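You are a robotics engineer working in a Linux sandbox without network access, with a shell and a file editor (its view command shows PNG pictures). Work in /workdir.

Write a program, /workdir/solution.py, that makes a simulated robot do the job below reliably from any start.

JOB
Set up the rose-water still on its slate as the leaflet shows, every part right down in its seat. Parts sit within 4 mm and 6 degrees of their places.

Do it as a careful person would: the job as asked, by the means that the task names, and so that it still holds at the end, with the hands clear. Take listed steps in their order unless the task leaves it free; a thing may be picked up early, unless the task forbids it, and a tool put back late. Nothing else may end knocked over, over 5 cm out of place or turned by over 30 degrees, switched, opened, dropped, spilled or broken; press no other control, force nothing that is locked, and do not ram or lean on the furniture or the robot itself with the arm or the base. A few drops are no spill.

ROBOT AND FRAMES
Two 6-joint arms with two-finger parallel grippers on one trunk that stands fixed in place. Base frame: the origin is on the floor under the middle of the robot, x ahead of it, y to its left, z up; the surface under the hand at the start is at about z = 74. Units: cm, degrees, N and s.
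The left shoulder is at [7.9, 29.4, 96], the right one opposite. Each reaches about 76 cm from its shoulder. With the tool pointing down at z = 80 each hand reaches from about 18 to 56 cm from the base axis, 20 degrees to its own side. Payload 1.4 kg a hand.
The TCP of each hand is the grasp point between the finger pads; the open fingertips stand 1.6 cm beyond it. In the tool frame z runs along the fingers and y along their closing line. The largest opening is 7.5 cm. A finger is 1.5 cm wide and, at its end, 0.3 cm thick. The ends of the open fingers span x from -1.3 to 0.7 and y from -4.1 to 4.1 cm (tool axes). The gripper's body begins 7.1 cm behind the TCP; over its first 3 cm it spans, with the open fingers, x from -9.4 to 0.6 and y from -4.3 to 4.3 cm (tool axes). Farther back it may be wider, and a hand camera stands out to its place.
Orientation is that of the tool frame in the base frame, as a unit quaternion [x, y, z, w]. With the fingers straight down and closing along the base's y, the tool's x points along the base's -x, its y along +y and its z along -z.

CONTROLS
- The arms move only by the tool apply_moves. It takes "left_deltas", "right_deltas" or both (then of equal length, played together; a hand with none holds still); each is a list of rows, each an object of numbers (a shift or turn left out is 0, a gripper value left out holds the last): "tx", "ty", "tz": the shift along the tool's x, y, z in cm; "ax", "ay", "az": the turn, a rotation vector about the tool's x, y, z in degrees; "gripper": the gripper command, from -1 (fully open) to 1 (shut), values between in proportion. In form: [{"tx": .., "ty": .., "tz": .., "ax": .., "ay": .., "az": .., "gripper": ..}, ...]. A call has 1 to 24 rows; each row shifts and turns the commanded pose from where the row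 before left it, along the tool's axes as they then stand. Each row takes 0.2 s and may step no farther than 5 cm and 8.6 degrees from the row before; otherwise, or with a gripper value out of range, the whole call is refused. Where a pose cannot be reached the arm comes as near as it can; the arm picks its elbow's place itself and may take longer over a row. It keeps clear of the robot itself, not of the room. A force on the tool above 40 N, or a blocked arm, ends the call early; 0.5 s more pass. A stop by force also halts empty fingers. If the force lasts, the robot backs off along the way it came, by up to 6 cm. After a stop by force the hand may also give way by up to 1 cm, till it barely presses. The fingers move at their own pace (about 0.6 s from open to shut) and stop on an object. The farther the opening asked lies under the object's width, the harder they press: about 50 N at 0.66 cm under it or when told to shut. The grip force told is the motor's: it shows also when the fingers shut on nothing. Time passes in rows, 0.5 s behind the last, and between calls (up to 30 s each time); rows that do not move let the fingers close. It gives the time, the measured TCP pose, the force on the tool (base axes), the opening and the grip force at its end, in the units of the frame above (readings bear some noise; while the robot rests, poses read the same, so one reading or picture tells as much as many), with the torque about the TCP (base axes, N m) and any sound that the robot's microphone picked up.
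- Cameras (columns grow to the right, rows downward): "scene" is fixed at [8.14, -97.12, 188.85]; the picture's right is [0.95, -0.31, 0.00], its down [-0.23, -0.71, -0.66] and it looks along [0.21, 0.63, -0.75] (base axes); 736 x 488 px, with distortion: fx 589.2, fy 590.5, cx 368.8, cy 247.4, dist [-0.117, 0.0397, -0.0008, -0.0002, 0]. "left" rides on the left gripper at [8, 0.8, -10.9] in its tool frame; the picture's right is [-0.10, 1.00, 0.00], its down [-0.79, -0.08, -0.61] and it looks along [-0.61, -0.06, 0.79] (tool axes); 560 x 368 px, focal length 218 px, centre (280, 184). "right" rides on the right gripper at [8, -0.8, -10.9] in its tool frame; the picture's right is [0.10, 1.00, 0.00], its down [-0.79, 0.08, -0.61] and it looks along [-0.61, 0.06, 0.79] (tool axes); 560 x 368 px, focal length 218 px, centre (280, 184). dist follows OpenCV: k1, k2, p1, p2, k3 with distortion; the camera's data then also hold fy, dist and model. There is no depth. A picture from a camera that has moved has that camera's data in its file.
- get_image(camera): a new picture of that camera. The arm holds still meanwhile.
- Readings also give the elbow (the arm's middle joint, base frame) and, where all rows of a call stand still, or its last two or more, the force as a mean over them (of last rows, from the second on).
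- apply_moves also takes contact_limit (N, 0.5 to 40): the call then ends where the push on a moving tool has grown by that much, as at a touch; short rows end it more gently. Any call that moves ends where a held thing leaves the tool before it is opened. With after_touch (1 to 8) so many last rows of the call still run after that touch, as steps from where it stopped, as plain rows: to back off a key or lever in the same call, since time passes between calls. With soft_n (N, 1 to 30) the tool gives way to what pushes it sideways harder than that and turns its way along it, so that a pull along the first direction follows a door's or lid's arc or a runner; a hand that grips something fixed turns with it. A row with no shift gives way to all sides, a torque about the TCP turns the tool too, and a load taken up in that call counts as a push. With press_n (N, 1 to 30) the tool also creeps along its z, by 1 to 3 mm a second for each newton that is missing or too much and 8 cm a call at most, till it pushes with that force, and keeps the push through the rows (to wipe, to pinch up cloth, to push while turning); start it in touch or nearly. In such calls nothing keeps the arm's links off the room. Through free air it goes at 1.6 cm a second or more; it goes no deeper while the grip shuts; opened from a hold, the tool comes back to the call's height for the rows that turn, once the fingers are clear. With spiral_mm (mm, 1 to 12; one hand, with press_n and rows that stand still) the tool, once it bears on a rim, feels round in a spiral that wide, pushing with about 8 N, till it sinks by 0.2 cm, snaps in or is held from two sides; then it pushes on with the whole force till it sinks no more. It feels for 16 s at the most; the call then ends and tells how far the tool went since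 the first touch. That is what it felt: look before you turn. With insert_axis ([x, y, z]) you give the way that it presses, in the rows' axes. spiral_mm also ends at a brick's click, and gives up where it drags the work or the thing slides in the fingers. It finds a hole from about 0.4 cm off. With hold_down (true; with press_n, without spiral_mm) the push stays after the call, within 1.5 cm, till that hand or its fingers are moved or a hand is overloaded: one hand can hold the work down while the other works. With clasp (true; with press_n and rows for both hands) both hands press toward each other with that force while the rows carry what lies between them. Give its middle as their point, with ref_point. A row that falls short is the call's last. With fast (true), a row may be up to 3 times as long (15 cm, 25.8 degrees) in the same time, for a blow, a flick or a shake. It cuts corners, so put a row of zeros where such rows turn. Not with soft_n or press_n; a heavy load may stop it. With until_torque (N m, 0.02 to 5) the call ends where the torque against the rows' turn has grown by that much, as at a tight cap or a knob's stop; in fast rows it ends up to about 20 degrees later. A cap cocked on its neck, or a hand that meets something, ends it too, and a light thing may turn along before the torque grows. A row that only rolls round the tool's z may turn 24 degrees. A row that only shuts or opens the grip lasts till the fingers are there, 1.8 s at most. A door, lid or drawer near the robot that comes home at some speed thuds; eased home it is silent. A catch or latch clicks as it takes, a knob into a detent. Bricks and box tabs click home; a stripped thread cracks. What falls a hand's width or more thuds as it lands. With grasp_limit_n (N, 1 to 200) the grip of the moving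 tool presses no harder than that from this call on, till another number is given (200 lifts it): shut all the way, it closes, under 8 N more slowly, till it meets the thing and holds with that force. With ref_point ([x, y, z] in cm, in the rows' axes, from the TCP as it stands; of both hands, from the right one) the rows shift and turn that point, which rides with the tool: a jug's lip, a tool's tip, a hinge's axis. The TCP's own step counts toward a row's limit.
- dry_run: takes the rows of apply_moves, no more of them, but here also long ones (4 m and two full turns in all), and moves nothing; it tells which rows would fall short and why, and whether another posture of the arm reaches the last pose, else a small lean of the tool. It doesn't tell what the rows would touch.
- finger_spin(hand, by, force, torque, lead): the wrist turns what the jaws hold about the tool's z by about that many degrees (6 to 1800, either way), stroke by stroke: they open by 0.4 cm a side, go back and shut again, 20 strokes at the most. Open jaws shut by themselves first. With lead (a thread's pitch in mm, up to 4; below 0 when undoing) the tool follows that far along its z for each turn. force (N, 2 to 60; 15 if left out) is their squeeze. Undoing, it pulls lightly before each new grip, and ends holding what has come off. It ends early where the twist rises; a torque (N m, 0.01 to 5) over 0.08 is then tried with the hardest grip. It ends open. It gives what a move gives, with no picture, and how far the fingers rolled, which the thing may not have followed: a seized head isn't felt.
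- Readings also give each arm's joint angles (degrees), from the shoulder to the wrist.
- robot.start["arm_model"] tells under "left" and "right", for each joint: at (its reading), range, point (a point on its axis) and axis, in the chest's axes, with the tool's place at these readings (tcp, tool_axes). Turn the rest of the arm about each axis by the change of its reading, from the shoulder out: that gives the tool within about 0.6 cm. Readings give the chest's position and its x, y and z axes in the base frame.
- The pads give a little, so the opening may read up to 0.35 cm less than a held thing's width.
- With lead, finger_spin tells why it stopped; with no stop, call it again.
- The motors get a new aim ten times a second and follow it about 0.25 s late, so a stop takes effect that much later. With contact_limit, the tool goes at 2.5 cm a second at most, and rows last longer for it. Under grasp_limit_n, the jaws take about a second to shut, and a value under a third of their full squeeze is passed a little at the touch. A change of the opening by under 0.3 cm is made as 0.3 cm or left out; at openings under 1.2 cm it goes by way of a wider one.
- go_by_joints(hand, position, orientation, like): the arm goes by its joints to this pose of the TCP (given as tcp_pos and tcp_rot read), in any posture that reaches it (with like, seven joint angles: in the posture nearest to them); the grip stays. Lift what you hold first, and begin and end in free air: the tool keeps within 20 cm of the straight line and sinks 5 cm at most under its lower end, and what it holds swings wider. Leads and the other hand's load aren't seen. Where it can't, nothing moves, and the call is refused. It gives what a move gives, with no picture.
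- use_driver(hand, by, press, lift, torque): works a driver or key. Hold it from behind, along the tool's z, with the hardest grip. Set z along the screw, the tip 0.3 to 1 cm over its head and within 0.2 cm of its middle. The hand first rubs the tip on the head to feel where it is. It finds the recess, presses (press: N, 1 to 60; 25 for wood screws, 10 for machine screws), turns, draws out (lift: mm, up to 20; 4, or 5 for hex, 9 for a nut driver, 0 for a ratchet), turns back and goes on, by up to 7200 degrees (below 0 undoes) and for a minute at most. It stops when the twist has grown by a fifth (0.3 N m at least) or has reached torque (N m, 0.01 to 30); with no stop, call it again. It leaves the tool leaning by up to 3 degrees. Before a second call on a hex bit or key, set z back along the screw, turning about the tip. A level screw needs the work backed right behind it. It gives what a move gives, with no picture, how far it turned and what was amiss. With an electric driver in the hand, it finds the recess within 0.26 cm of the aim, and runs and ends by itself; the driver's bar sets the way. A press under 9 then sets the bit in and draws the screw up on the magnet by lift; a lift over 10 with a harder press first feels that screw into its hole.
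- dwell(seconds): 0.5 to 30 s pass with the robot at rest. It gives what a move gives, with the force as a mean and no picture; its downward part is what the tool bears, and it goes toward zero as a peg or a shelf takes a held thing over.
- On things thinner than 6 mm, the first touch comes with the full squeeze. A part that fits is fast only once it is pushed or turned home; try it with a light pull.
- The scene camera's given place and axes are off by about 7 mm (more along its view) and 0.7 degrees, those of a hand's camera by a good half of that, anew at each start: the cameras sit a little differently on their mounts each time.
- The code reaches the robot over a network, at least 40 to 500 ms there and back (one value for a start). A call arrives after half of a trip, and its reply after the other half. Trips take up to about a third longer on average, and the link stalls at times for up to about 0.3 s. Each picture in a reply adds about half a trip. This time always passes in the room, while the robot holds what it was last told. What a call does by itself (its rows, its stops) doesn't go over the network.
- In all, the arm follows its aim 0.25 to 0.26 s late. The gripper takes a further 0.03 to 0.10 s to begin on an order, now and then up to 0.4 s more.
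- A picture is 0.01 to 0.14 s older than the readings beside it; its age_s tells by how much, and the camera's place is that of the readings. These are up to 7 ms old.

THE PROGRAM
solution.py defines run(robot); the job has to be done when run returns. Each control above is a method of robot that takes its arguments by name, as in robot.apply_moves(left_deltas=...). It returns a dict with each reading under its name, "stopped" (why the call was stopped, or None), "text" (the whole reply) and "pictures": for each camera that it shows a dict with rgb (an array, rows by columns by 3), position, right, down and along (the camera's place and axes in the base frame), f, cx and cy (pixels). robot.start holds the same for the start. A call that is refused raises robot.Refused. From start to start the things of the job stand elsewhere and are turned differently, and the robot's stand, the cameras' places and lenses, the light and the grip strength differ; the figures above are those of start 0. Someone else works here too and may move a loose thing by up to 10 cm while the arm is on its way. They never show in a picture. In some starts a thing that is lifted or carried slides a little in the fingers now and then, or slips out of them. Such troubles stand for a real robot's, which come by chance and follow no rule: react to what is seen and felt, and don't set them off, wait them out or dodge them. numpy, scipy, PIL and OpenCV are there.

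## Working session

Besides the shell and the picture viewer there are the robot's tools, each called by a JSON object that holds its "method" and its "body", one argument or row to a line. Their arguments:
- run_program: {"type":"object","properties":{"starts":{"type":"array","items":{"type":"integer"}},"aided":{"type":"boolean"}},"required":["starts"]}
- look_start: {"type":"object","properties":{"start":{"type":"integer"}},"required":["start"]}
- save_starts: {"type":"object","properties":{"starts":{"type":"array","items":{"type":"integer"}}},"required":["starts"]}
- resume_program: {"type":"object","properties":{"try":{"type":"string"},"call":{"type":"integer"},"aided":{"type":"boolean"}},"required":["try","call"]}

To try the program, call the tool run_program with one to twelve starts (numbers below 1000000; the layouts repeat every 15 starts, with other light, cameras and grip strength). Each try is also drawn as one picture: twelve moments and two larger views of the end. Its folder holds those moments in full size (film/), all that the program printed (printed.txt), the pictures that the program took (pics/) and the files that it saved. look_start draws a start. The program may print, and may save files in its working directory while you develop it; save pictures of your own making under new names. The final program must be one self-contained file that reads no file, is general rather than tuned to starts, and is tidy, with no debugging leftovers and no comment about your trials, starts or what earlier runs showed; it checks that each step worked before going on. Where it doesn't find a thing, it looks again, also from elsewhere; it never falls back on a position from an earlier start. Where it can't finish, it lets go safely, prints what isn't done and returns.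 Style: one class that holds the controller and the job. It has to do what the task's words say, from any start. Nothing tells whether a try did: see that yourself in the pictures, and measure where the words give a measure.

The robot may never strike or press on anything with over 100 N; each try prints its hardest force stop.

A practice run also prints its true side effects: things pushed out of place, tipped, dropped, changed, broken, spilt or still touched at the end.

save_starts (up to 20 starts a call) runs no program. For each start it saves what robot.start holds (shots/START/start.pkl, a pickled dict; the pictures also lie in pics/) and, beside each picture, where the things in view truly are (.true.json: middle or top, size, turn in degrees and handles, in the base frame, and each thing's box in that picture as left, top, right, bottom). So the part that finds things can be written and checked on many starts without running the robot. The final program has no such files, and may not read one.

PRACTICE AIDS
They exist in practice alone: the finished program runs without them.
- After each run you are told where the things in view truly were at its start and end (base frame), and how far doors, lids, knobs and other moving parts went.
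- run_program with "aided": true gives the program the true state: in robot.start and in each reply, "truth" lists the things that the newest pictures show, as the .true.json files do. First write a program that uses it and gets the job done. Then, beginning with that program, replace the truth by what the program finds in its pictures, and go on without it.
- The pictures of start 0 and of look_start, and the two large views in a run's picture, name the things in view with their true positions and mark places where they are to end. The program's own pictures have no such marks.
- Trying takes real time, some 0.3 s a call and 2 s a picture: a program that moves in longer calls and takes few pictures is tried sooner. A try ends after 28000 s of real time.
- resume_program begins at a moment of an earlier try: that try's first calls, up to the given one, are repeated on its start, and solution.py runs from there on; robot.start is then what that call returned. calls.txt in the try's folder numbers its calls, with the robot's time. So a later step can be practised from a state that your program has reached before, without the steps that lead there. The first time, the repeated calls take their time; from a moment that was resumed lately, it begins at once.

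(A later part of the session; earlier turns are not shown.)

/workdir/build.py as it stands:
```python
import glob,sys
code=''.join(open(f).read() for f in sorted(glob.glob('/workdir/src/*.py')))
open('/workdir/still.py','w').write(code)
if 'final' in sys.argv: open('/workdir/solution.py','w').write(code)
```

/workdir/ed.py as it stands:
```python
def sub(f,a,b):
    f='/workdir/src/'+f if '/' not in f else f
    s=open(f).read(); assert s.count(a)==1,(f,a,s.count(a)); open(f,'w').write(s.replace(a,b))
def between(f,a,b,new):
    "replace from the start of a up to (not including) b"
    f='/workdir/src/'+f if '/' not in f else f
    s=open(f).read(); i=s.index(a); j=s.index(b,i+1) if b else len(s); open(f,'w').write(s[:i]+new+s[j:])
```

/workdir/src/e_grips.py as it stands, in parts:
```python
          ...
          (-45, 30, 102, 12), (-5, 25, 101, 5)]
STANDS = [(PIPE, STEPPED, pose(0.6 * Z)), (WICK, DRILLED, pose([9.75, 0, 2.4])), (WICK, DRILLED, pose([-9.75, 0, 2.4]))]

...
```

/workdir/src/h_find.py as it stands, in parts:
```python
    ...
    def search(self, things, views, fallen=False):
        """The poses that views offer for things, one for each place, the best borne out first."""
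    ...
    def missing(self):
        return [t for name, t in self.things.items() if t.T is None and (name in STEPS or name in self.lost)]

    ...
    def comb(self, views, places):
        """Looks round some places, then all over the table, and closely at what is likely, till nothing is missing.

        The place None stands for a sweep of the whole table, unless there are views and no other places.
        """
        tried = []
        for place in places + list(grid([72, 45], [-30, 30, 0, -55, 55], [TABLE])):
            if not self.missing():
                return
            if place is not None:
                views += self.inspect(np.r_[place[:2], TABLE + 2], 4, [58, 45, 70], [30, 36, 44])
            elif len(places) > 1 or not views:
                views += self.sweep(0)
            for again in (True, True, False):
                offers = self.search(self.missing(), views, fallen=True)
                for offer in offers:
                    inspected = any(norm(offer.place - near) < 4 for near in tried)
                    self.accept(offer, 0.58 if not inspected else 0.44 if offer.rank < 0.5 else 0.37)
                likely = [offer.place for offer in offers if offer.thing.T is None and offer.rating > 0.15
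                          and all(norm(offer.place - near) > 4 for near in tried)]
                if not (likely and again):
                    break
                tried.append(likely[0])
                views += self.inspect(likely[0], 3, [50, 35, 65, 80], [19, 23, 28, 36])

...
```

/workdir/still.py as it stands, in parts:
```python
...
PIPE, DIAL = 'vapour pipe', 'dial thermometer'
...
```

```bash
cd /workdir && cat src/j_move.py src/k_job.py src/z_run.py
```

```text
    # ------------------------------------------------------------------------------------------------- moving

    def send(self, arm, rows, **options):
        """Plays rows; after a stop the arm's aim is set anew to where it rests."""
        try:
            reply = self.read(self.robot.apply_moves(**{arm.name + '_deltas': rows}, **options))
            stopped = reply['stopped'] or 'out of reach' in reply['text'] and 'it fell short'
        except self.robot.Refused as refusal:
            stopped = refusal
        if stopped:
            self.read(self.robot.dwell(seconds=1))
            arm.aim = arm.q - arm.lag[:, 0] - self.droop(arm, arm.q)
            arm.lag_doubt[:, 0, 0] += 1
            T = forward(arm, arm.aim)[0]
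            with suppress(self.robot.Refused):
                self.read(self.robot.go_by_joints(
                    hand=arm.name, position=T[:3, 3].tolist(), like=np.insert(arm.aim, 2, 0).tolist(),
                    orientation=Rotation.from_matrix(T[:3, :3]).as_quat().tolist()))
            raise Setback(f'the {arm.name} arm was stopped: {stopped}')

    def drive(self, arm, aims):
        """Leads the arm's aim through postures, one for each row."""
        chain = [arm.aim]
        for aim in np.clip(aims, LOWEST - 2.5, HIGHEST + 2.5):
            size = untwist(inv(forward(arm, chain[-1])[0]) @ forward(arm, aim)[0])
            count = int(max(norm(size[:3]) / 4.2, np.degrees(norm(size[3:])) / 7.2)) + 1
            chain += list(np.linspace(chain[-1], aim, count + 1)[1:])
        T = forward(arm, np.array(chain))[0]
        steps = [untwist(move) * np.repeat([1, np.degrees(1)], 3) for move in inv(T[:-1]) @ T[1:]]
        rows = [dict(zip(('tx', 'ty', 'tz', 'ax', 'ay', 'az'), values.tolist())) for values in steps]
        for first in range(0, len(rows), 24):
            self.send(arm, rows[first:first + 24])
        arm.aim = chain[-1]

    @staticmethod
    def droop(arm, q, push=0):
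        """How far the weight of what the hand holds bends each joint, where its seat bears so many newtons."""
        if not arm.held:
            return 0
        T, points, axes = forward(arm, q)
        levers = carry(T @ arm.held.T, [arm.held.body.centre]) - points
        return (axes * np.cross(levers, 0.01 * (push - WEIGHTS.get(arm.held.name, 0.3)) * Z)).sum(1) / STIFFNESS

    def follow(self, arm, path, push=None):
        """Takes the arm through postures, each joint aimed ahead by its sag and drag, which free moves teach.

        A move that may meet something has a downward push in newtons for each posture.
        """
        aims, slid, start = [], np.zeros(6), arm.q
        lag = np.clip(start - arm.aim - self.droop(arm, start), arm.lag @ [1, -1.5], arm.lag @ [1, 1.5])
        for move, q, load in zip(np.diff(np.vstack([start, path]), axis=0), path, push or [0] * len(path)):
            slid = np.where(slid * move < 0, move, slid + move)
            lag = lag + (arm.lag[:, 0] - np.sign(move) * arm.lag[:, 1] - lag) * np.minimum(abs(move) / 0.1, 1)
            aims.append(q - lag - self.droop(arm, q, load))
        self.drive(arm, aims)
        self.jolt(arm, push is not None)
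        arm.lag_doubt[:, 0, 0] += 0.002 + (0.012 * abs(path[-1] - start).max()) ** 2
        arm.lag_doubt[:, 1, 1] += 0.0003
        for j in np.flatnonzero((push is None) & (abs(slid) > 0.5)):
            slope, doubt = np.array([1, -np.sign(slid[j])]), arm.lag_doubt[j]
            gain = doubt @ slope / (slope @ doubt @ slope + 0.02)
            miss = arm.q[j] - path[-1][j] + lag[j] - slope @ arm.lag[j]
            arm.lag[j] = np.clip(arm.lag[j] + gain * miss, [-5, 0.05], [5, 1.6])
            doubt -= np.outer(gain, slope @ doubt)

    def postures(self, arm, poses):
        path = self.joints_for(arm, np.array(poses))
        if not (abs(path - (LOWEST + HIGHEST) / 2) < (HIGHEST - LOWEST) / 2 + 3).all():
            raise Setback(f'the {arm.name} hand can\'t reach there')
        return path

    def glide(self, arm, T, speed=0.7, push=None):
        """Takes the hand straight to the pose T, by so many cm a row; there it may push down with some newtons."""
        start = self.hand(arm)
        move = untwist(inv(start) @ T)
        count = int(max(norm(move[:3]), 14 * norm(move[3:])) / speed) + 2
        shares = list(1 - (1 - np.arange(1, count + 1) / count) ** 1.3) + [1, 1] * bool(push)
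        path = self.postures(arm, [start @ twist(move * share) for share in shares])
        self.follow(arm, path, push and [0] * count + [push / 2, push])

    def travel(self, arm, goal):
        path = self.route(arm, goal)
        if path is None:
            self.follow(arm, self.wriggle(arm))
            path = self.route(arm, goal)
        if path is None:
            raise Setback(f'no clear way for the {arm.name} arm')
        self.follow(arm, path)

    def open_to(self, arm, width):
        if abs(arm.width - width) > 0.3:
            self.send(arm, [{'gripper': float(1 - width / 3.75)}])

    def around_root(self, arm, heading, far, height, pitch, aim=None):
        """The posture with the hand so far out toward a heading, which counts outward from straight ahead."""
        p = arm.root + turn(Z, arm.side * heading) @ [far, 0, height - arm.root[2]]
        return self.joints_for(arm, pose(p, tool_turn(arm.side * (heading if aim is None else aim), pitch)))

    def park(self, arm):
        goal = self.around_root(arm, 25, 26, 101, 15)
        if abs(arm.q - goal).max() > 5:
            self.travel(arm, goal)


    # ------------------------------------------------------------------------------------------------ handling

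    def take(self, thing, plan):
        """Brings the open hand up to a part under its own camera and closes it."""
        arm = plan.arm
        self.open_to(arm, opening(plan.gap))
        self.travel(arm, self.joints_for(arm, pose(APPROACH * plan.way) @ self.place(thing) @ plan.grip))
        self.slacken(thing, 1)
        start, axis = self.hand(arm), self.place(thing)[:3, 2]
        try:
            for far in (2, 0, 0, 0):
                self.confirm(thing, arm)
                for stray in self.strays():
                    raise Setback(f'the {stray.name} isn\'t where it was')
                if angle(axis, self.place(thing)[:3, 2]) > 14:
                    raise Setback(f'the {thing.name} lies otherwise than it seemed')
                goal = self.place(thing) @ plan.grip
                if norm((self.hand(arm) - goal)[:3, 3]) < 0.25:
                    break
                self.glide(arm, pose(far * plan.way) @ goal, 0.6)
            self.send(arm, [{'gripper': 1.0}], grasp_limit_n=SQUEEZE.get(thing.name, 45) * (0.4 if plan.rough else 1))
            if abs(arm.width + 0.1 - plan.gap) > 0.5 + 0.9 * plan.rough:
                thing.misses = 2
                raise Setback(f'the fingers missed the {thing.name}')
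        except Setback:
            self.withdraw(arm, plan.gap, start)
            raise
        arm.gap = min(plan.gap, arm.width + 0.4)

    def pick(self, thing, plan):
        self.park(self.other(plan.arm))
        self.take(thing, plan)
        self.hand_over(thing, plan.arm)
        self.glide(plan.arm, pose(plan.rise * Z) @ self.hand(plan.arm), 0.8)
        self.check_hold(thing)

    def pass_on(self, thing, plan):
        """Has the other hand take a held part over in the air and seat it."""
        giver = thing.holder
        if giver is not plan.arm:
            self.travel(giver, self.joints_for(giver, plan.target @ inv(thing.T)))
            self.check_hold(thing)
            self.take(thing, plan)
            self.hand_over(thing, plan.arm)
            self.withdraw(giver, giver.gap, self.hand(giver) @ pose(-APPROACH * Z))
            self.check_hold(thing)
            self.park(giver)
        self.insert(thing)

    def withdraw(self, arm, gap, T):
        """Takes the strain off the joints, opens the fingers and draws the hand back to the pose T."""
        self.drive(arm, [arm.q - np.clip(arm.q - arm.aim, arm.lag @ [1, -0.5], arm.lag @ [1, 0.5])])
        self.open_to(arm, opening(gap))
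        self.glide(arm, T, 0.7)

    def release(self, thing, way):
        arm = thing.holder
        self.hand_over(thing, None)
        self.withdraw(arm, arm.gap, pose(APPROACH * way) @ self.hand(arm))

    def check_hold(self, thing):
        """Measures anew how a thing sits in the fingers."""
        if thing.holder.width < thing.holder.gap - 0.8:
            raise Setback(f'the {thing.name} has slipped out')
        self.slacken(thing, 1)
        self.confirm(thing, thing.holder)

    def watch(self, helper, target, hands):
        """Puts the free hand's camera where it sees a place from across the view of the hand that works there."""
        arm = self.other(helper)
        others = np.vstack([self.other_balls(helper), *self.balls(arm, self.postures(arm, hands), 7, arm.held)[:, ::2]])
        across = target - (hands[0] @ arm.mount)[:3, 3]
        self.open_to(helper, 0.4)
        for q in self.viewpoints(helper, target, [32, 22, 45, 58], [21, 26, 32, 40, 50], others, across)[:6]:
            path = self.route(helper, q)
            if path is not None:
                return self.follow(helper, path)

    def offset(self, thing):
        return (self.place(thing) - self.seat_pose(thing.name))[:3, 3]

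    def insert(self, thing):
        """Takes a held part over its seat, feels it into each mouth, lets it down and lets go."""
        arm, step = thing.holder, STEPS[thing.name]
        helper, way = self.other(arm), self.delivery(thing, self.seat_pose(thing.name), step.clear)
        if not way:
            raise Setback(f'the {thing.name} can\'t be seated as it is held')

        def hand(height):
            return pose(height * Z) @ self.seat_pose(thing.name) @ way.spin @ inv(thing.T)

        def behold():
            self.slacken(thing, 0.25)
            for name in step.bearers:
                self.loosen(self.things[name], sigmas([0.03, 0.03, 0.003], 0.1) * (name != SLATE))
            self.confirm(thing, arm, helper)
            for base in self.shaken(thing):
                self.glide(arm, hand(step.clear), 0.5)
                raise Setback(f'the {base.name} seems to have left its seat')
            return self.offset(thing)

        self.travel(arm, self.joints_for(arm, hand(step.clear)))
        self.check_hold(thing)
        top = step.mouths[0]
        self.watch(helper, self.seat_pose(thing.name)[:3, 3] + top * Z, [hand(0), hand(top + 1.7)])
        self.confirm(thing, helper)
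        for mouth in step.mouths:
            depth = 0
            for _ in range(4):
                self.glide(arm, hand(mouth + 1.7), 0.5)
                self.glide(arm, hand(mouth + 0.8), 0.3)
                behold()
                self.glide(arm, hand(mouth + 0.3), 0.2)
                low = hand(mouth - (0.45 if depth > 0.1 else 0.25))
                self.glide(arm, low, 0.15, PUSH)
                for radius in RUBS:
                    if self.offset(thing)[2] > mouth - 0.35:
                        circle = pose(radius * ring(10)[np.arange(11) % 10]) @ low
                        self.follow(arm, self.postures(arm, circle), [PUSH] * len(circle))
                depth = mouth - behold()[2]
                if depth > 0.3:
                    break
            else:
                self.glide(arm, hand(step.clear), 0.5)
                raise Setback(f'the {thing.name} won\'t go into its seat')
        centring = (self.seat_pose(thing.name, ideal=True) - self.seat_pose(thing.name))[:3, 3] * [1, 1, 0]
        self.glide(arm, pose(centring.clip(-0.2, 0.2)) @ hand(-0.05), 0.2, PUSH)
        self.release(thing, way.exit)
        self.put(thing, self.seat_pose(thing.name) @ way.spin, sigmas([0.15, 0.15, 0.3], [1.7, 1.7, 2.5]))
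        self.confirm(thing, arm, helper)
        if not self.sits(thing):
            raise Setback(f'the {thing.name} doesn\'t sit right')

    def set_down(self, thing, T, steady):
        """Lays a held part on the table at the pose T; unless it is steady there, it has to be found anew."""
        arm, way = thing.holder, self.delivery(thing, T, LIFT)
        if not way:
            raise Setback(f'the {thing.name} can\'t be laid down as it is held')
        self.park(self.other(arm))
        self.travel(arm, self.joints_for(arm, pose(LIFT * Z) @ T @ way.spin @ inv(thing.T)))
        if thing.misses < 2:
            self.check_hold(thing)
        for height, speed, push in ((1, 0.6, None), (-0.1, 0.25, PUSH)):
            self.glide(arm, pose(height * Z) @ T @ way.spin @ inv(thing.T), speed, push)
        self.release(thing, way.exit)
        thing.laid += 1
        self.put(thing, pose((T - thing.T)[2, 3] * Z) @ thing.T, self.standing(T, 0.4))
        if steady:
            self.confirm(thing, arm)
        else:
            thing.misses = 2

    def put_aside(self, thing):
        """Lays a held part down as its grip allows, best where the next grip can seat it; at worst it lets go low."""
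        spots = sorted(self.spots(thing, True, self.world()), key=lambda spot: spot.cost + 3 * (not spot.steady))
        for height, choosy in ((0, True), (0, False), (0.8, False), (2, False)):
            for spot in spots:
                T = pose(height * Z) @ spot.T
                if self.delivery(thing, T, LIFT):
                    onward = choosy and spot.steady and self.seating(thing, T, LIFT)
                    if not choosy or onward and onward.cost < 9:
                        return self.set_down(thing, T, spot.steady and not height)
        raise Setback(f'there is nowhere to lay the {thing.name} down')

    def shove(self, rest, plan):
        """Pushes a rest along the table with a fingertip; the soft arm trails, so the push is measured and added to."""
        arm, start = plan.arm, inv(rest.T) @ plan.T
        self.park(self.other(arm))
        self.open_to(arm, 7.5)
        self.travel(arm, self.joints_for(arm, pose(APPROACH * Z) @ plan.T))
        for height in (2.5, 0):
            self.confirm(rest, arm)
            self.glide(arm, pose(height * Z) @ rest.T @ start, 0.6)
        self.shoved, goal, end = True, self.hand(arm), rest.T[:3, 3] + SHOVE * plan.way
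        for _ in range(4):
            short, before = (end - rest.T[:3, 3]) @ plan.way, self.hand(arm)
            if short > 0.3:
                goal = pose(short * plan.way) @ goal
                self.glide(arm, goal, 0.3, PUSH)
                went = (self.hand(arm) - before)[:3, 3] @ plan.way
                self.put(rest, pose(0.8 * went * plan.way) @ rest.T, self.standing(rest.T, 0.6))
                self.confirm(rest, arm)
        for shift in (-plan.way, APPROACH * Z):
            self.glide(arm, pose(shift) @ self.hand(arm), 0.6)

    def recover(self, thing):
        """After a setback, finds out whether the hand still holds a part; if it can't tell how, it lays it down."""
        arm = thing.holder
        self.read(self.robot.dwell(seconds=0.5))
        try:
            self.check_hold(thing)
        except Setback:
            thing.misses = 2
            if arm.width > 0.35:
                return self.put_aside(thing)
            self.hand_over(thing, None)
            self.lose(thing)

    # ------------------------------------------------------------------------------------------------ the steps

    def sits(self, thing):
        """Whether a part is right down in its seat all round, and turned as it should be."""
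        step, off = STEPS[thing.name], inv(self.seat_pose(thing.name)) @ thing.T
        risen = (carry(off, thing.body.cloud) - thing.body.cloud)[:, 2].max()
        askew = abs(np.angle((off[0, 0] + 1j * off[1, 0]) ** step.turns, deg=True)) / max(step.turns, 1)
        aside = norm(carry(off, [step.mouths[0] * Z])[0, :2])
        return -0.6 < risen < 0.42 and aside < 0.6 and max(askew, angle(off[:3, 2], Z)) < 4.5

    def stand(self, thing):
        """Takes a seated part to stand upright on its base, which the pictures tell less exactly."""
        seat, misses = self.seat_pose(thing.name), thing.misses
        x, y = (inv(seat) @ thing.T)[:2, 0]
        self.put(thing, seat @ spin(np.degrees(np.arctan2(y, x))), sigmas([0.15, 0.15, 0.1], [0.4, 0.4, 1.5]))
        thing.misses = misses

    def bearers(self, thing):
        return [self.things[name] for name in STEPS[thing.name].bearers if name in self.seated]

    def shaken(self, thing):
        """The seated parts that are to bear this one, if pictures keep failing to show them in their seats."""
        return [base for base in self.bearers(thing) if base.misses > 4]

    def plan(self, thing, early):
        """A part's next move: to its seat if one grip will do, else to a spot for a new grip.

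        Before its turn a part is moved only if the still, as it grows, would put it out of reach.
        """
        world, best = self.world_before(thing.name), self.seating(thing, thing.T, self.rise(thing))
        if best and best.cost < 6:
            return None if early else best
        best = cheapest(best, self.staging(thing, world, world))
        if early:
            return None if best and best.cost < 6 else self.staging(thing, self.world(), world)
        relay = (thing.name == PIPE or not best) and self.relay(thing, world)
        if not (relay or best and best.total < 16):
            best = cheapest(best, self.staging(thing, world, world, leaning=True))
        return relay or best

    def last_resort(self, thing):
        """A makeshift grip on a part; if the drilled rest hems the part in, that is first shoved off, but only once."""
        pinch, rest = self.pinch(thing, self.world()), self.things[DRILLED]
        if rest.T is not None and not self.shoved and self.clearance(thing, thing.T, {DRILLED: rest.T}, 0) < 4:
            plan = self.clearing(thing, rest, pinch.cost - 4 if pinch else np.inf)
            if plan:
                self.shove(rest, plan)
                self.slacken(thing, 2)
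                self.confirm(thing, plan.arm)
                return self.plan(thing, False) or self.pinch(thing, self.world())
        return pinch

    def move(self, thing, early=False):
        """Seats a part, or only brings it within reach for later; tries again after setbacks.

        If a part that is to bear it has left its seat, that part counts as not seated again and this one waits.
        """
        snags = blanks = 0
        for _ in range(15):
            try:
                if thing.holder:
                    self.recover(thing)
                if not thing.holder:
                    self.find_lost(None if early else thing)
                    if thing.T is None:
                        break
                    if not early and not self.shaken(thing) and self.sits(thing):
                        self.stand(thing)
                        return self.seated.append(thing.name)
                    if self.shaken(thing) and norm(self.offset(thing)) > 4:
                        return self.seated.remove(self.shaken(thing)[0].name)
                    plan, snags = self.plan(thing, early) or not early and self.last_resort(thing), 0
                    if not plan:
                        blanks += 1
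                        if early or blanks > 2:
                            break
                        thing.misses = 2
                        raise Setback(f'no grip suits the {thing.name} as it seems to lie')
                    self.pick(thing, plan)
                (self.put_aside if snags > 1 or self.shaken(thing) else plan.finish)(thing)
                if early:
                    return
            except Setback as setback:
                print(f'Setback: {setback}.')
                snags += 1
                for base in self.bearers(thing):
                    self.stand(base)
        if not early or thing.holder:
            raise Setback(f'the {thing.name} could not be {"found" if thing.T is None else "seated"}')

    def stand_back(self):
        """Lays down what is still held and takes both hands away."""
        for arm in self.arms:
            try:
                if arm.held:
                    self.put_aside(arm.held)
                self.park(arm)
            except Setback as setback:
                print(f'Setback: {setback}.')

    def undone(self):
        return [name for name in STEPS if name not in self.seated]

    def work(self):
        try:
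            self.survey()
            for name in STEPS:
                self.move(self.things[name], early=True)
            for _ in range(len(STEPS) + 6):
                for name in self.undone()[:1]:
                    self.move(self.things[name])
        except Exception as trouble:
            print(f'Giving up: {trouble}.')
        self.stand_back()
        print('Not seated: ' + ', '.join(self.undone()) + '.' if self.undone() else 'The still is set up.')


def run(robot):
    StillBuilder(robot).work()
```

```bash
cd /workdir && ls runs | tail -22 && ls runs/042_start64 runs/042_start64/snap | head -40; cat runs/042_start64/calls.txt | tail -5; cat t17.py | head -40; cat dev.py
```

```text
038_start55
038_start56
038_start57
038_start58
038_start59
038_start60
038_start61
039_start55
040_start55
041_start55
042_start62
042_start63
042_start64
042_start65
042_start66
042_start67
042_start69
042_start70
042_start71
042_start72
042_start73
042_start74
runs/042_start64:
calls.txt
film
film.png
log.txt
pics
printed.txt
snap
solution.py

runs/042_start64/snap:
001.pkl
002.pkl
003.pkl
004.pkl
005.pkl
006.pkl
007.pkl
008.pkl
009.pkl
010.pkl
011.pkl
012.pkl
013.pkl
014.pkl
28 55.1 s get_image
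29 57.5 s apply_moves
30 57.7 s get_image
31 60.8 s apply_moves
32 60.9 s get_image
"detector without truth"
from devrun import *
cv2.setNumThreads(1)
for run in sys.argv[1:]:
    s=int(run.split('start')[1]); J=offline(s%15); V=[J.load(run,n,n==3) for n in range(3,17)]
    st,TT=pickle.load(open(run+'/cal.pkl','rb'))
    R=[]
    def acc(o,l,f=J.accept):
        was=o.thing.T; f(o,l)
        if (was is None and o.rating<.56 and o.rating>.33) or (o.rating>.45 and angle(o.T[:3,2],o.thing.T[:3,2])>20): R.append('%s%s%.2f'%(short(o.thing.name),'=' if o.thing.T is o.T else '!',o.rating))
    J.accept=acc
    t=time.time(); J.take_stock(V); print(run,'%.0fs'%(time.time()-t))
    names=[n for n in TT if J.things[n].T is not None]
    c=np.array([carry(J.things[n].T,[J.things[n].body.centre])[0] for n in names]); e=np.array([TT[n]['centre'] for n in names])
    a,b=c[:,:2]@[1,1j],e[:,:2]@[1,1j]; ok=abs(a-b)<4
    r=(np.conj(a[ok]-a[ok].mean())*(b[ok]-b[ok].mean())).sum(); d=abs((a-a[ok].mean())*r/abs(r)-(b-b[ok].mean()))
    print('   shift',np.round(a[ok].mean()-b[ok].mean(),2),' '.join('%s %.2f'%(short(n),x) for n,x in zip(names,d) if x>.12),'MISSING',[n for n,t in J.things.items() if t.T is None])
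    pickle.dump(J.state(),open(run+'/found.pkl','wb'))
    0 and print('   views',' '.join('%.2f'%np.average([x.share for x in v.support.values()],weights=[x.length for x in v.support.values()]) for v in V))
    print('   accepted',*R,flush=True)
"dev helpers: replay, truth, overlays"
from still import *
import pickle,json,vw,time,sys,glob
np.set_printoptions(precision=2,suppress=True,linewidth=200)
def truth_pose(o,body=None):
    return pose([*o['centre'][:2],o['foot_top_z'][0]],turn(Z,o['yaw']))
def truths(s):
    T={}
    for c in ('scene','left','right'):
        for o in json.load(open(f'/workdir/shots/{s%15}/pics/000_{c}.true.json'))['things']: T[o['name']]=o
    return T
def overlay(J,view,scale=2,only=None,crop=None,gamma=.8):
    im=((view.rgb[...,::-1]/255.)**gamma*255).astype(np.uint8); o=np.zeros(2)
    shown=J.show_edges(view,J.stage(view))
    if crop is not None:
        c,span=crop; c=carry(inv(view.T),[c])[0]; u=project(view,c); h=span*view.f/c[2]/2; scale=scale/(2*h); o=u-h
        im=cv2.warpAffine(im,np.array([[scale,0,-o[0]*scale],[0,scale,-o[1]*scale]]),(int(round(2*h*scale)),)*2,flags=cv2.INTER_CUBIC)
    else:
        im=cv2.warpAffine(im,np.array([[scale,0,0],[0,scale,0]],float),(int(560*scale),int(368*scale)),flags=cv2.INTER_CUBIC)
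    for it in shown:
        if only is not None and it.key not in only: continue
        for u in (project(view,carry(it.T,it.edges[:,:3]))-o)*scale:
            if abs(u).max()<4000: cv2.circle(im,(int(u[0]*16),int(u[1]*16)),13,(255,255,0),-1,cv2.LINE_AA,4)
    return np.ascontiguousarray(im[::-1,::-1])
def short(k): return k.split()[-1][:4] if isinstance(k,str) and 'rest' not in k else k[:4] if isinstance(k,str) else k[0][0]+'+-'[k[1]<0]
def sup(view): return ' '.join('%s %.2f/%d'%(short(k),s.share,s.length) for k,s in view.support.items())
```

```bash
cd /workdir && python3 - <<'E'
from ed import *
sub('h_find.py','''            for again in (True, True, False):
                offers = self.search(self.missing(), views, fallen=True)''','''            for again in (True, True, False):
                del views[:-MOST_VIEWS]
                offers = self.search(self.missing(), views, fallen=True)''')
sub('e_grips.py','''STANDS = [(PIPE''','''MOST_VIEWS = 44
STANDS = [(PIPE''')
E
python3 build.py; cat solution.py; cat sm.py
```

```text
import sys; sys.path.insert(0,'/workdir')
from devjob import *
def run(robot): main(robot)
"summary of run logs"
import sys,glob,re
for r in sorted(sum([glob.glob('/workdir/runs/%s*'%a) for a in sys.argv[1:]],[])):
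    out=[]; n=0
    for l in open(r+'/log.txt'):
        w=l.split() or ['']
        if w[0]=='look': n+=len(w[2]); last=w[1]
        if w[0]=='SURVEY': out.append('survey %s/%d'%(w[1],n)); n=0
        if w[0]=='PICK': m=re.search(r'(\w+) (left|right) cost (\S+) pitch (\d+) (\w+)',l); out.append('%s:%s%s/%s%s'%(m[1][:4],m[2][0],m[3],m[4],{'insert':'','set_down':'S','put_aside':'P','pass_on':'H'}[m[5]])); n=0
        if w[0]=='DONE': out[-1]+='=%d'%n
        if w[0]=='LOSE': out.append('LOSE-'+w[2][:4])
        if w[0]=='DROP': out.append('\n  DROP'+l[l.index('['):].strip().replace(' ','_').replace('__','_'))
        if w[0]=='FOUND': out.append('FOUND(t%s/%s %s)'%(l.split(']')[1].split()[0],w[-1],l.split(']')[1].split()[1]))
        if w[0]=='ASIDE': out.append('ASIDE')
        if w[0]=='GIVEUP': out.append('GIVEUP')
        if w[0]=='SETBACK' and 'practice' not in l: out.append('[%s@%s]'%(l[8:70].strip(),last))
    print(r.split('/')[-1],' '.join(out))
```

{"method": "run_program", "body": {
  "starts": [64,65,69,70,75,76,77],
  "aided": true
}}

```text
start 64: the program ran to its end; ended at 942 s after 515 calls; force stops 0; side effects: none; picture: runs/043_start64/film.png
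truly, at the start (base frame, cm): spirit burner middle [37.7, 3.2, 75.6], turned -111.0 degrees; wick holder middle [64.8, -35.7, 77.9], turned -93.0 degrees; black stove ring middle [66.6, 18.6, 78.0], turned -88.0 degrees; copper boiler middle [55.3, 39.7, 78.4], turned 41.0 degrees; petal sieve middle [52.6, 22.3, 75.4], turned 173.0 degrees; petal column middle [56.0, 13.7, 76.9], turned -86.0 degrees; copper helmet middle [42.1, 18.6, 77.4], turned 109.0 degrees; receiving bottle middle [47.7, -22.2, 77.3], turned 24.0 degrees; steel drip cone middle [73.5, -15.0, 75.9], turned 73.0 degrees; black tripod middle [48.0, -52.0, 79.9], turned -150.0 degrees; cooler pot middle [53.5, -34.8, 77.8], turned -98.0 degrees; cooling coil middle [38.8, -39.0, 79.9], turned 92.0 degrees; vapour pipe middle [39.5, -18.3, 79.7], turned -82.0 degrees; dial thermometer middle [73.6, -52.5, 75.5], turned 156.0 degrees; stepped rest middle [39.5, -18.3, 77.4], turned -82.0 degrees; drilled rest middle [64.4, -45.4, 75.7], turned -93.0 degrees
truly, at the end (base frame, cm): spirit burner middle [59.8, -2.5, 77.4], turned -121.0 degrees; black stove ring middle [59.9, -2.5, 79.8], turned -119.0 degrees; copper boiler middle [59.8, -2.4, 87.2], turned -91.0 degrees; petal column middle [59.8, -2.4, 93.7], turned -131.0 degrees; copper helmet middle [59.8, -2.5, 99.2], turned 101.0 degrees; receiving bottle middle [59.8, -18.4, 79.1], turned 22.0 degrees; steel drip cone middle [59.8, -18.3, 82.5], turned 53.0 degrees; black tripod middle [59.9, -18.5, 81.7], turned -90.0 degrees; cooler pot middle [59.9, -18.6, 90.8], turned -77.0 degrees; cooling coil middle [59.9, -18.6, 91.7], turned 125.0 degrees; vapour pipe middle [59.9, -10.5, 101.5], turned -90.0 degrees; dial thermometer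 middle [59.8, -2.5, 106.6], turned -143.0 degrees; stepped rest middle [39.2, -18.3, 77.4], turned -82.0 degrees; drilled rest middle [64.3, -45.4, 75.7], turned -92.0 degrees
Setback: the black stove ring isn't where it was.
The still is set up.
CHECK all good looks 202

start 65: the program ran to its end; ended at 1638 s after 737 calls; force stops 0; side effects: none; picture: runs/043_start65/film.png
truly, at the start (base frame, cm): spirit burner middle [33.0, 28.2, 75.6], turned -164.0 degrees; wick holder middle [61.8, -32.0, 77.9], turned -90.0 degrees; black stove ring middle [60.4, 14.3, 78.0], turned -122.0 degrees; copper boiler middle [55.1, 41.1, 78.4], turned -120.0 degrees; petal sieve middle [33.0, 7.2, 75.4], turned -18.0 degrees; petal column middle [68.9, -6.4, 76.9], turned 148.0 degrees; copper helmet middle [42.7, 24.2, 77.4], turned 64.0 degrees; receiving bottle middle [35.9, -48.0, 77.3], turned -149.0 degrees; steel drip cone middle [54.0, -29.9, 75.9], turned 106.0 degrees; black tripod middle [49.3, -44.9, 79.9], turned 41.0 degrees; cooler pot middle [34.5, -32.2, 77.8], turned -82.0 degrees; cooling coil middle [72.4, -41.7, 79.9], turned -94.0 degrees; vapour pipe middle [36.6, -14.6, 79.7], turned -107.0 degrees; dial thermometer middle [69.6, -32.5, 75.5], turned 68.0 degrees; stepped rest middle [36.6, -14.6, 77.4], turned -107.0 degrees; drilled rest middle [61.8, -41.8, 75.7], turned -90.0 degrees
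truly, at the end (base frame, cm): spirit burner middle [54.8, -2.6, 77.4], turned -142.0 degrees; black stove ring middle [54.8, -2.5, 79.8], turned -156.0 degrees; copper boiler middle [54.9, -2.5, 87.2], turned -91.0 degrees; petal column middle [54.9, -2.4, 93.7], turned -179.0 degrees; copper helmet middle [54.9, -2.5, 99.2], turned 39.0 degrees; receiving bottle middle [54.9, -18.5, 79.1], turned -111.0 degrees; steel drip cone middle [54.9, -18.4, 82.5], turned 137.0 degrees; black tripod middle [54.9, -18.5, 81.7], turned 30.0 degrees; cooler pot middle [54.9, -18.5, 90.8], turned -40.0 degrees; cooling coil middle [54.9, -18.5, 91.7], turned -64.0 degrees; vapour pipe middle [54.9, -10.5, 101.5], turned -90.0 degrees; dial thermometer middle [55.0, -2.6, 106.6], turned -53.0 degrees; stepped rest middle [36.5, -14.6, 77.4], turned -107.0 degrees; drilled rest middle [61.8, -41.8, 75.7], turned -90.0 degrees
Setback: the petal column isn't where it was.
Setback: the left arm was stopped: stopped in row 7 (left hand): the held thing left the tool; the commanded pose is now the measured one.
Setback: the black stove ring isn't where it was.
Setback: the left arm was stopped: stopped in row 6 (left hand): the held thing left the tool; the commanded pose is now the measured one.
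Setback: the dial thermometer isn't where it was.
The still is set up.
CHECK all good looks 285

start 69: the program ran to its end; ended at 1105 s after 527 calls; force stops 0; side effects: none; picture: runs/043_start69/film.png
truly, at the start (base frame, cm): spirit burner middle [46.1, 14.9, 75.6], turned -92.0 degrees; wick holder middle [68.1, -25.0, 77.9], turned -79.0 degrees; black stove ring middle [67.1, 22.4, 78.0], turned -86.0 degrees; copper boiler middle [49.2, 39.2, 78.4], turned -41.0 degrees; petal sieve middle [55.6, 16.5, 75.4], turned 7.0 degrees; petal column middle [73.8, 35.6, 76.9], turned -179.0 degrees; copper helmet middle [43.9, 23.6, 77.4], turned -92.0 degrees; receiving bottle middle [44.1, -18.9, 77.3], turned -12.0 degrees; steel drip cone middle [52.5, -30.7, 75.9], turned -9.0 degrees; black tripod middle [52.9, -46.1, 79.9], turned 32.0 degrees; cooler pot middle [38.0, -36.9, 77.8], turned 131.0 degrees; cooling coil middle [72.1, -55.7, 79.9], turned 94.0 degrees; vapour pipe middle [44.2, -1.1, 79.7], turned -68.0 degrees; dial thermometer middle [51.4, -23.7, 75.5], turned -59.0 degrees; stepped rest middle [44.2, -1.1, 77.4], turned -68.0 degrees
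truly, at the end (base frame, cm): black stove ring middle [59.9, 2.5, 79.8], turned -109.0 degrees; copper boiler middle [59.9, 2.5, 87.2], turned -90.0 degrees; petal column middle [59.9, 2.5, 93.7], turned 153.0 degrees; copper helmet middle [59.9, 2.6, 99.2], turned -112.0 degrees; receiving bottle middle [59.8, -13.4, 79.1], turned -13.0 degrees; steel drip cone middle [59.7, -13.4, 82.5], turned 35.0 degrees; black tripod middle [59.8, -13.5, 81.7], turned 30.0 degrees; cooler pot middle [59.8, -13.5, 90.8], turned 157.0 degrees; cooling coil middle [59.7, -13.4, 91.7], turned 133.0 degrees; vapour pipe middle [59.7, -5.5, 101.5], turned -90.0 degrees; dial thermometer middle [59.8, 2.6, 106.6], turned -38.0 degrees
Setback: the black tripod won't go into its seat.
The still is set up.
CHECK all good looks 212

start 70: the program ran to its end; ended at 983 s after 502 calls; force stops 0; side effects: none; picture: runs/043_start70/film.png
truly, at the start (base frame, cm): spirit burner middle [46.8, 19.2, 75.6], turned 5.0 degrees; wick holder middle [66.3, -25.1, 77.9], turned -92.0 degrees; black stove ring middle [59.2, 21.0, 78.0], turned -90.0 degrees; copper boiler middle [42.4, 34.9, 78.4], turned -78.0 degrees; petal sieve middle [69.0, 6.6, 75.4], turned -19.0 degrees; petal column middle [72.3, 30.3, 76.9], turned -21.0 degrees; copper helmet middle [35.4, 22.3, 77.4], turned -93.0 degrees; receiving bottle middle [32.3, -31.1, 77.3], turned 138.0 degrees; steel drip cone middle [54.0, -46.1, 75.9], turned -88.0 degrees; black tripod middle [40.2, -46.2, 79.9], turned 55.0 degrees; cooler pot middle [46.8, -28.4, 77.8], turned 149.0 degrees; cooling coil middle [69.9, -48.8, 79.9], turned -60.0 degrees; vapour pipe middle [34.7, -7.6, 79.7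], turned -98.0 degrees; stepped rest middle [34.7, -7.6, 77.4], turned -98.0 degrees; slate base middle [54.8, -5.0, 75.3], turned -90.0 degrees
truly, at the end (base frame, cm): black stove ring middle [54.8, 2.5, 79.8], turned -113.0 degrees; copper boiler middle [54.7, 2.4, 87.2], turned -92.0 degrees; petal column middle [54.7, 2.4, 93.7], turned -53.0 degrees; copper helmet middle [54.7, 2.4, 99.2], turned -83.0 degrees; receiving bottle middle [54.8, -13.5, 79.1], turned 126.0 degrees; steel drip cone middle [54.8, -13.5, 82.5], turned -18.0 degrees; black tripod middle [54.7, -13.5, 81.7], turned 150.0 degrees; cooler pot middle [54.8, -13.5, 90.8], turned 168.0 degrees; cooling coil middle [54.9, -13.5, 91.7], turned -19.0 degrees; vapour pipe middle [54.8, -5.5, 101.5], turned -89.0 degrees; dial thermometer middle [54.8, 2.5, 106.6], turned -51.0 degrees; drilled rest middle [66.0, -34.8, 75.7], turned -91.0 degrees; stepped rest middle [34.7, -7.6, 77.4], turned -98.0 degrees
The still is set up.
CHECK all good looks 201

start 75: the program ran to its end; ended at 926 s after 527 calls; force stops 0; side effects: none; picture: runs/043_start75/film.png
truly, at the start (base frame, cm): spirit burner middle [34.0, 17.0, 75.6], turned -85.0 degrees; wick holder middle [66.5, -20.5, 77.9], turned -90.0 degrees; black stove ring middle [60.6, 25.6, 78.0], turned 0.0 degrees; copper boiler middle [46.5, 43.3, 78.4], turned -141.0 degrees; petal sieve middle [46.0, 23.6, 75.4], turned 92.0 degrees; petal column middle [63.4, 49.8, 76.9], turned 87.0 degrees; copper helmet middle [35.5, 27.7, 77.4], turned -85.0 degrees; receiving bottle middle [37.2, -37.7, 77.3], turned 175.0 degrees; steel drip cone middle [44.2, -33.0, 75.9], turned 127.0 degrees; black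 tripod middle [42.7, -49.6, 79.9], turned -137.0 degrees; cooler pot middle [33.3, -14.9, 77.8], turned -178.0 degrees; cooling coil middle [51.9, -24.0, 79.9], turned -92.0 degrees; vapour pipe middle [38.3, 2.3, 79.7], turned -65.0 degrees; dial thermometer middle [65.9, -4.0, 75.5], turned -69.0 degrees; stepped rest middle [38.3, 2.3, 77.4], turned -65.0 degrees; slate base middle [54.8, 0.0, 75.3], turned -90.0 degrees
truly, at the end (base frame, cm): black stove ring middle [54.8, 7.5, 79.8], turned -42.0 degrees; copper boiler middle [54.9, 7.5, 87.2], turned 92.0 degrees; petal column middle [54.9, 7.5, 93.7], turned 47.0 degrees; copper helmet middle [54.9, 7.5, 99.2], turned -115.0 degrees; receiving bottle middle [54.8, -8.4, 79.1], turned -139.0 degrees; steel drip cone middle [54.8, -8.5, 82.5], turned 158.0 degrees; black tripod middle [54.9, -8.5, 81.7], turned -90.0 degrees; cooler pot middle [54.8, -8.5, 90.8], turned -174.0 degrees; cooling coil middle [54.8, -8.5, 91.7], turned -60.0 degrees; vapour pipe middle [54.9, -0.5, 101.5], turned -91.0 degrees; dial thermometer middle [55.0, 7.5, 106.6], turned -26.0 degrees; stepped rest middle [38.1, 2.2, 77.4], turned -66.0 degrees
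The still is set up.
CHECK all good looks 212

start 76: the program ran to its end; ended at 904 s after 487 calls; force stops 0; side effects: none; picture: runs/043_start76/film.png
truly, at the start (base frame, cm): spirit burner middle [36.0, 48.0, 75.6], turned 105.0 degrees; wick holder middle [61.8, -17.0, 77.9], turned -90.0 degrees; black stove ring middle [58.6, 28.6, 78.0], turned -87.0 degrees; copper boiler middle [49.2, 51.5, 78.4], turned 0.0 degrees; petal sieve middle [47.7, 36.0, 75.4], turned 107.0 degrees; petal column middle [64.2, 40.6, 76.9], turned 36.0 degrees; copper helmet middle [35.4, 29.4, 77.4], turned 101.0 degrees; receiving bottle middle [52.3, -36.1, 77.3], turned -1.0 degrees; steel drip cone middle [69.4, -25.2, 75.9], turned -57.0 degrees; black tripod middle [39.7, -38.6, 79.9], turned 114.0 degrees; cooler pot middle [36.3, -24.8, 77.8], turned 83.0 degrees; cooling coil middle [67.9, -36.2, 79.9], turned 8.0 degrees; vapour pipe middle [38.0, 6.9, 79.7], turned -72.0 degrees; dial thermometer middle [67.7, -16.7, 75.5], turned 88.0 degrees; stepped rest middle [38.0, 6.9, 77.4], turned -72.0 degrees; drilled rest middle [61.8, -26.8, 75.7], turned -90.0 degrees
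truly, at the end (base frame, cm): black stove ring middle [54.8, 12.5, 79.8], turned -84.0 degrees; copper boiler middle [54.8, 12.5, 87.2], turned -91.0 degrees; petal column middle [54.8, 12.5, 93.7], turned 0.0 degrees; copper helmet middle [54.9, 12.4, 99.2], turned 91.0 degrees; receiving bottle middle [54.9, -3.5, 79.1], turned 99.0 degrees; black tripod middle [54.8, -3.5, 81.7], turned 150.0 degrees; cooler pot middle [54.8, -3.6, 90.8], turned 100.0 degrees; cooling coil middle [54.8, -3.5, 91.7], turned 48.0 degrees; vapour pipe middle [54.8, 4.4, 101.5], turned -90.0 degrees; dial thermometer middle [54.8, 12.4, 106.6], turned 138.0 degrees; stepped rest middle [37.9, 7.0, 77.4], turned -72.0 degrees; drilled rest middle [61.8, -26.8, 75.7], turned -90.0 degrees
The still is set up.
CHECK all good looks 195

start 77: the program ran to its end; ended at 1035 s after 516 calls; force stops 0; side effects: none; picture: runs/043_start77/film.png
truly, at the start (base frame, cm): spirit burner middle [37.9, 6.1, 75.6], turned -25.0 degrees; wick holder middle [66.8, -32.0, 77.9], turned -90.0 degrees; black stove ring middle [67.0, 13.6, 78.0], turned -14.0 degrees; copper boiler middle [41.1, 33.5, 78.4], turned 150.0 degrees; petal sieve middle [50.7, 13.7, 75.4], turned 89.0 degrees; petal column middle [59.1, 30.0, 76.9], turned -16.0 degrees; copper helmet middle [39.4, 15.6, 77.4], turned -81.0 degrees; receiving bottle middle [39.2, -31.1, 77.3], turned 178.0 degrees; steel drip cone middle [73.1, -25.1, 75.9], turned -27.0 degrees; black tripod middle [46.2, -49.0, 79.9], turned -87.0 degrees; cooler pot middle [50.3, -34.1, 77.8], turned 53.0 degrees; cooling coil middle [59.0, -60.6, 79.9], turned -142.0 degrees; vapour pipe middle [40.5, -9.6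, 79.7], turned -104.0 degrees; dial thermometer middle [62.0, -48.7, 75.0], turned 127.0 degrees; stepped rest middle [40.5, -9.7, 77.4], turned -104.0 degrees; slate base middle [59.8, -10.0, 75.3], turned -90.0 degrees
truly, at the end (base frame, cm): spirit burner middle [59.8, -2.4, 77.4], turned -6.0 degrees; black stove ring middle [59.9, -2.5, 79.8], turned -29.0 degrees; copper boiler middle [59.9, -2.4, 87.2], turned 88.0 degrees; petal column middle [59.8, -2.5, 93.7], turned -44.0 degrees; copper helmet middle [59.9, -2.5, 99.2], turned -102.0 degrees; receiving bottle middle [59.8, -18.5, 79.1], turned -172.0 degrees; steel drip cone middle [60.0, -18.4, 82.5], turned -28.0 degrees; black tripod middle [59.8, -18.5, 81.7], turned -90.0 degrees; cooler pot middle [59.9, -18.6, 90.8], turned 49.0 degrees; cooling coil middle [59.9, -18.6, 91.7], turned -88.0 degrees; vapour pipe middle [59.9, -10.5, 101.5], turned -90.0 degrees; dial thermometer middle [59.9, -2.5, 106.6], turned -9.0 degrees; stepped rest middle [40.4, -9.7, 77.4], turned -105.0 degrees
Setback: the fingers missed the wick holder.
The still is set up.
CHECK all good looks 205
```

```bash
cd /workdir && grep -n -B22 -A6 "won't go" runs/043_start69/log.txt | cut -c1-170; echo ------; grep -n -B10 -A14 "fingers missed" runs/043_start77/log.txt | cut -c1-190
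```

```text
150-  glide err [-0.01  0.09 -0.01] 0.2 off [-0.05  0.07  1.08] tilt 0.3
151-  glide err [ 0.14 -0.11  0.11] 0.4 off [ 0.22 -0.1   0.68] tilt 0.2
152-  rub off [0.12 0.06 0.73] tilt 0.2
153-  rub off [0.19 0.05 0.74] tilt 0.3
154- look 93* rl 0.56/443 0.60/94 off [0.23 0.05 0.83] tilt 0.3 true c[59.9, -13.5, 82.6] foot 76.5 tilt 1
155-  glide err [-0.03 -0.08 -0.1 ] 0.5 off [-0.11 -0.12  2.38] tilt 0.6
156-  glide err [-0.1   0.09 -0.12] 0.1 off [-0.11  0.09  1.48] tilt 0.2
157- look 95 rl 0.56/443 0.59/88 off [-0.05 -0.03  1.48] tilt 0.3 true c[59.6, -13.6, 83.2] foot 77.2 tilt 1
158-  glide err [0.12 0.02 0.17] 0.4 off [0.19 0.06 1.29] tilt 0.2
159-  glide err [0.08 0.07 0.07] 0.3 off [0.12 0.11 0.64] tilt 0.1
160-  rub off [0.02 0.08 0.7 ] tilt 0.4
161-  rub off [0.16 0.1  0.69] tilt 0.4
162- look 97* rl 0.56/443 0.60/94 off [0.27 0.06 0.83] tilt 0.2 true c[60.0, -13.5, 82.6] foot 76.6 tilt 1
163-  glide err [-0.03  0.02 -0.07] 0.3 off [-0.07  0.01  2.42] tilt 0.3
164-  glide err [-0.03 -0.01 -0.03] 0.2 off [-0.06 -0.03  1.56] tilt 0.3
165- look 99 rl 0.56/443 0.59/88 off [-0.03 -0.07  1.61] tilt 0.3 true c[59.7, -13.6, 83.3] foot 77.3 tilt 1
166-  glide err [ 0.04  0.04 -0.01] 0.2 off [0.02 0.03 1.08] tilt 0.2
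167-  glide err [ 0.11 -0.02  0.12] 0.4 off [ 0.18 -0.02  0.68] tilt 0.2
168-  rub off [ 0.06 -0.05  0.79] tilt 0.4
169-  rub off [ 0.19 -0.03  0.75] tilt 0.3
170- look 101* rl 0.56/444 0.60/93 off [ 0.28 -0.09  0.82] tilt 0.2 true c[60.0, -13.7, 82.6] foot 76.6 tilt 1
171-  glide err [-0.09 -0.11 -0.07] 0.3 off [-0.09 -0.15 10.91] tilt 0.4
172:SETBACK the black tripod won't go into its seat.
173-RECOVER width 1.8
174- look 102 r 0.59/457 off [-0.16 -0.31 11.08] tilt 0.9 true c[59.6, -13.8, 92.7] foot 86.7 tilt 1
175-INSERT black tripod
176- look 103 r 0.59/456 off [-0.12 -0.04 11.  ] tilt 0.4 true c[59.7, -13.4, 92.6] foot 86.6 tilt 1
177- look 104 l 0.64/42 off [-0.13  0.01 10.92] tilt 0.4 true c[59.7, -13.4, 92.6] foot 86.6 tilt 1
178-  glide err [ 0.16 -0.03  0.07] 0.1 off [ 0.14 -0.02  2.57] tilt 0.3
------
44- look 38 rl 0.62/78 0.63/26 off [ 0.04 -0.05 -0.03] tilt 0.1 true c[59.8, -18.5, 79.1] foot 75.8 tilt 0
45-DONE receiving bottle off [ 0.04 -0.05 -0.03] tilt 0.1
46-PICK wick holder right cost 3.2 pitch 55 insert t=194
47- look 39 r 0.72/37  true c[66.8, -32.0, 77.9] foot 76.4 tilt 0
48-  glide err [-0.12  0.06  0.01] 0.2 
49- look 40 r 0.72/32  true c[66.8, -32.0, 77.9] foot 76.4 tilt 0
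50-  glide err [-0.03  0.05  0.06] 0.2 
51- look 41 r 0.73/29  true c[66.8, -32.0, 77.9] foot 76.4 tilt 0
52-  WITHDRAW width 0.55 gap 2.2
53-  glide err [ 0.    0.09 -0.31] 0.3 
54:SETBACK the fingers missed the wick holder.
55-LOSE wick holder [ 67.17 -32.61  76.43] [66.8, -32.0, 77.9]
56- look 42 r  
57- look 43 r  
58- look 44 r  
59-SEARCH ['hold'] hold[ 67.3 -32.4  77.9] t3 0.74/0.53 hold[60.3 -2.9 79.5] t2 0.34/0.25 hold[ 67.1 -52.5  77.8] t0 0.26/0.14 hold[ 69.6 -30.8  75.2] t65 0.24/0.11
60- look 45 r  
61- look 46 r  
62- look 47 r  
63-SEARCH ['hold'] hold[ 67.3 -32.4  77.8] t0 0.86/0.63 hold[ 69.5 -31.   75.2] t65 0.40/0.24 hold[60.2 -3.1 79.6] t1 0.37/0.28 hold[ 68.5 -52.5  77.6] t0 0.32/0.20
64-FOUND wick holder [ 67.29 -32.44  77.83] 0 0.63 true [66.9, -31.8, 77.9] 0
65-PICK wick holder right cost 3.4 pitch 54 insert t=271
66- look 48 r 0.73/36  true c[66.9, -31.8, 77.9] foot 76.4 tilt 0
67-  glide err [ 0.2  -0.09  0.28] 0.3 
68- look 49 r 0.69/34  true c[66.9, -31.8, 77.9] foot 76.4 tilt 0
```

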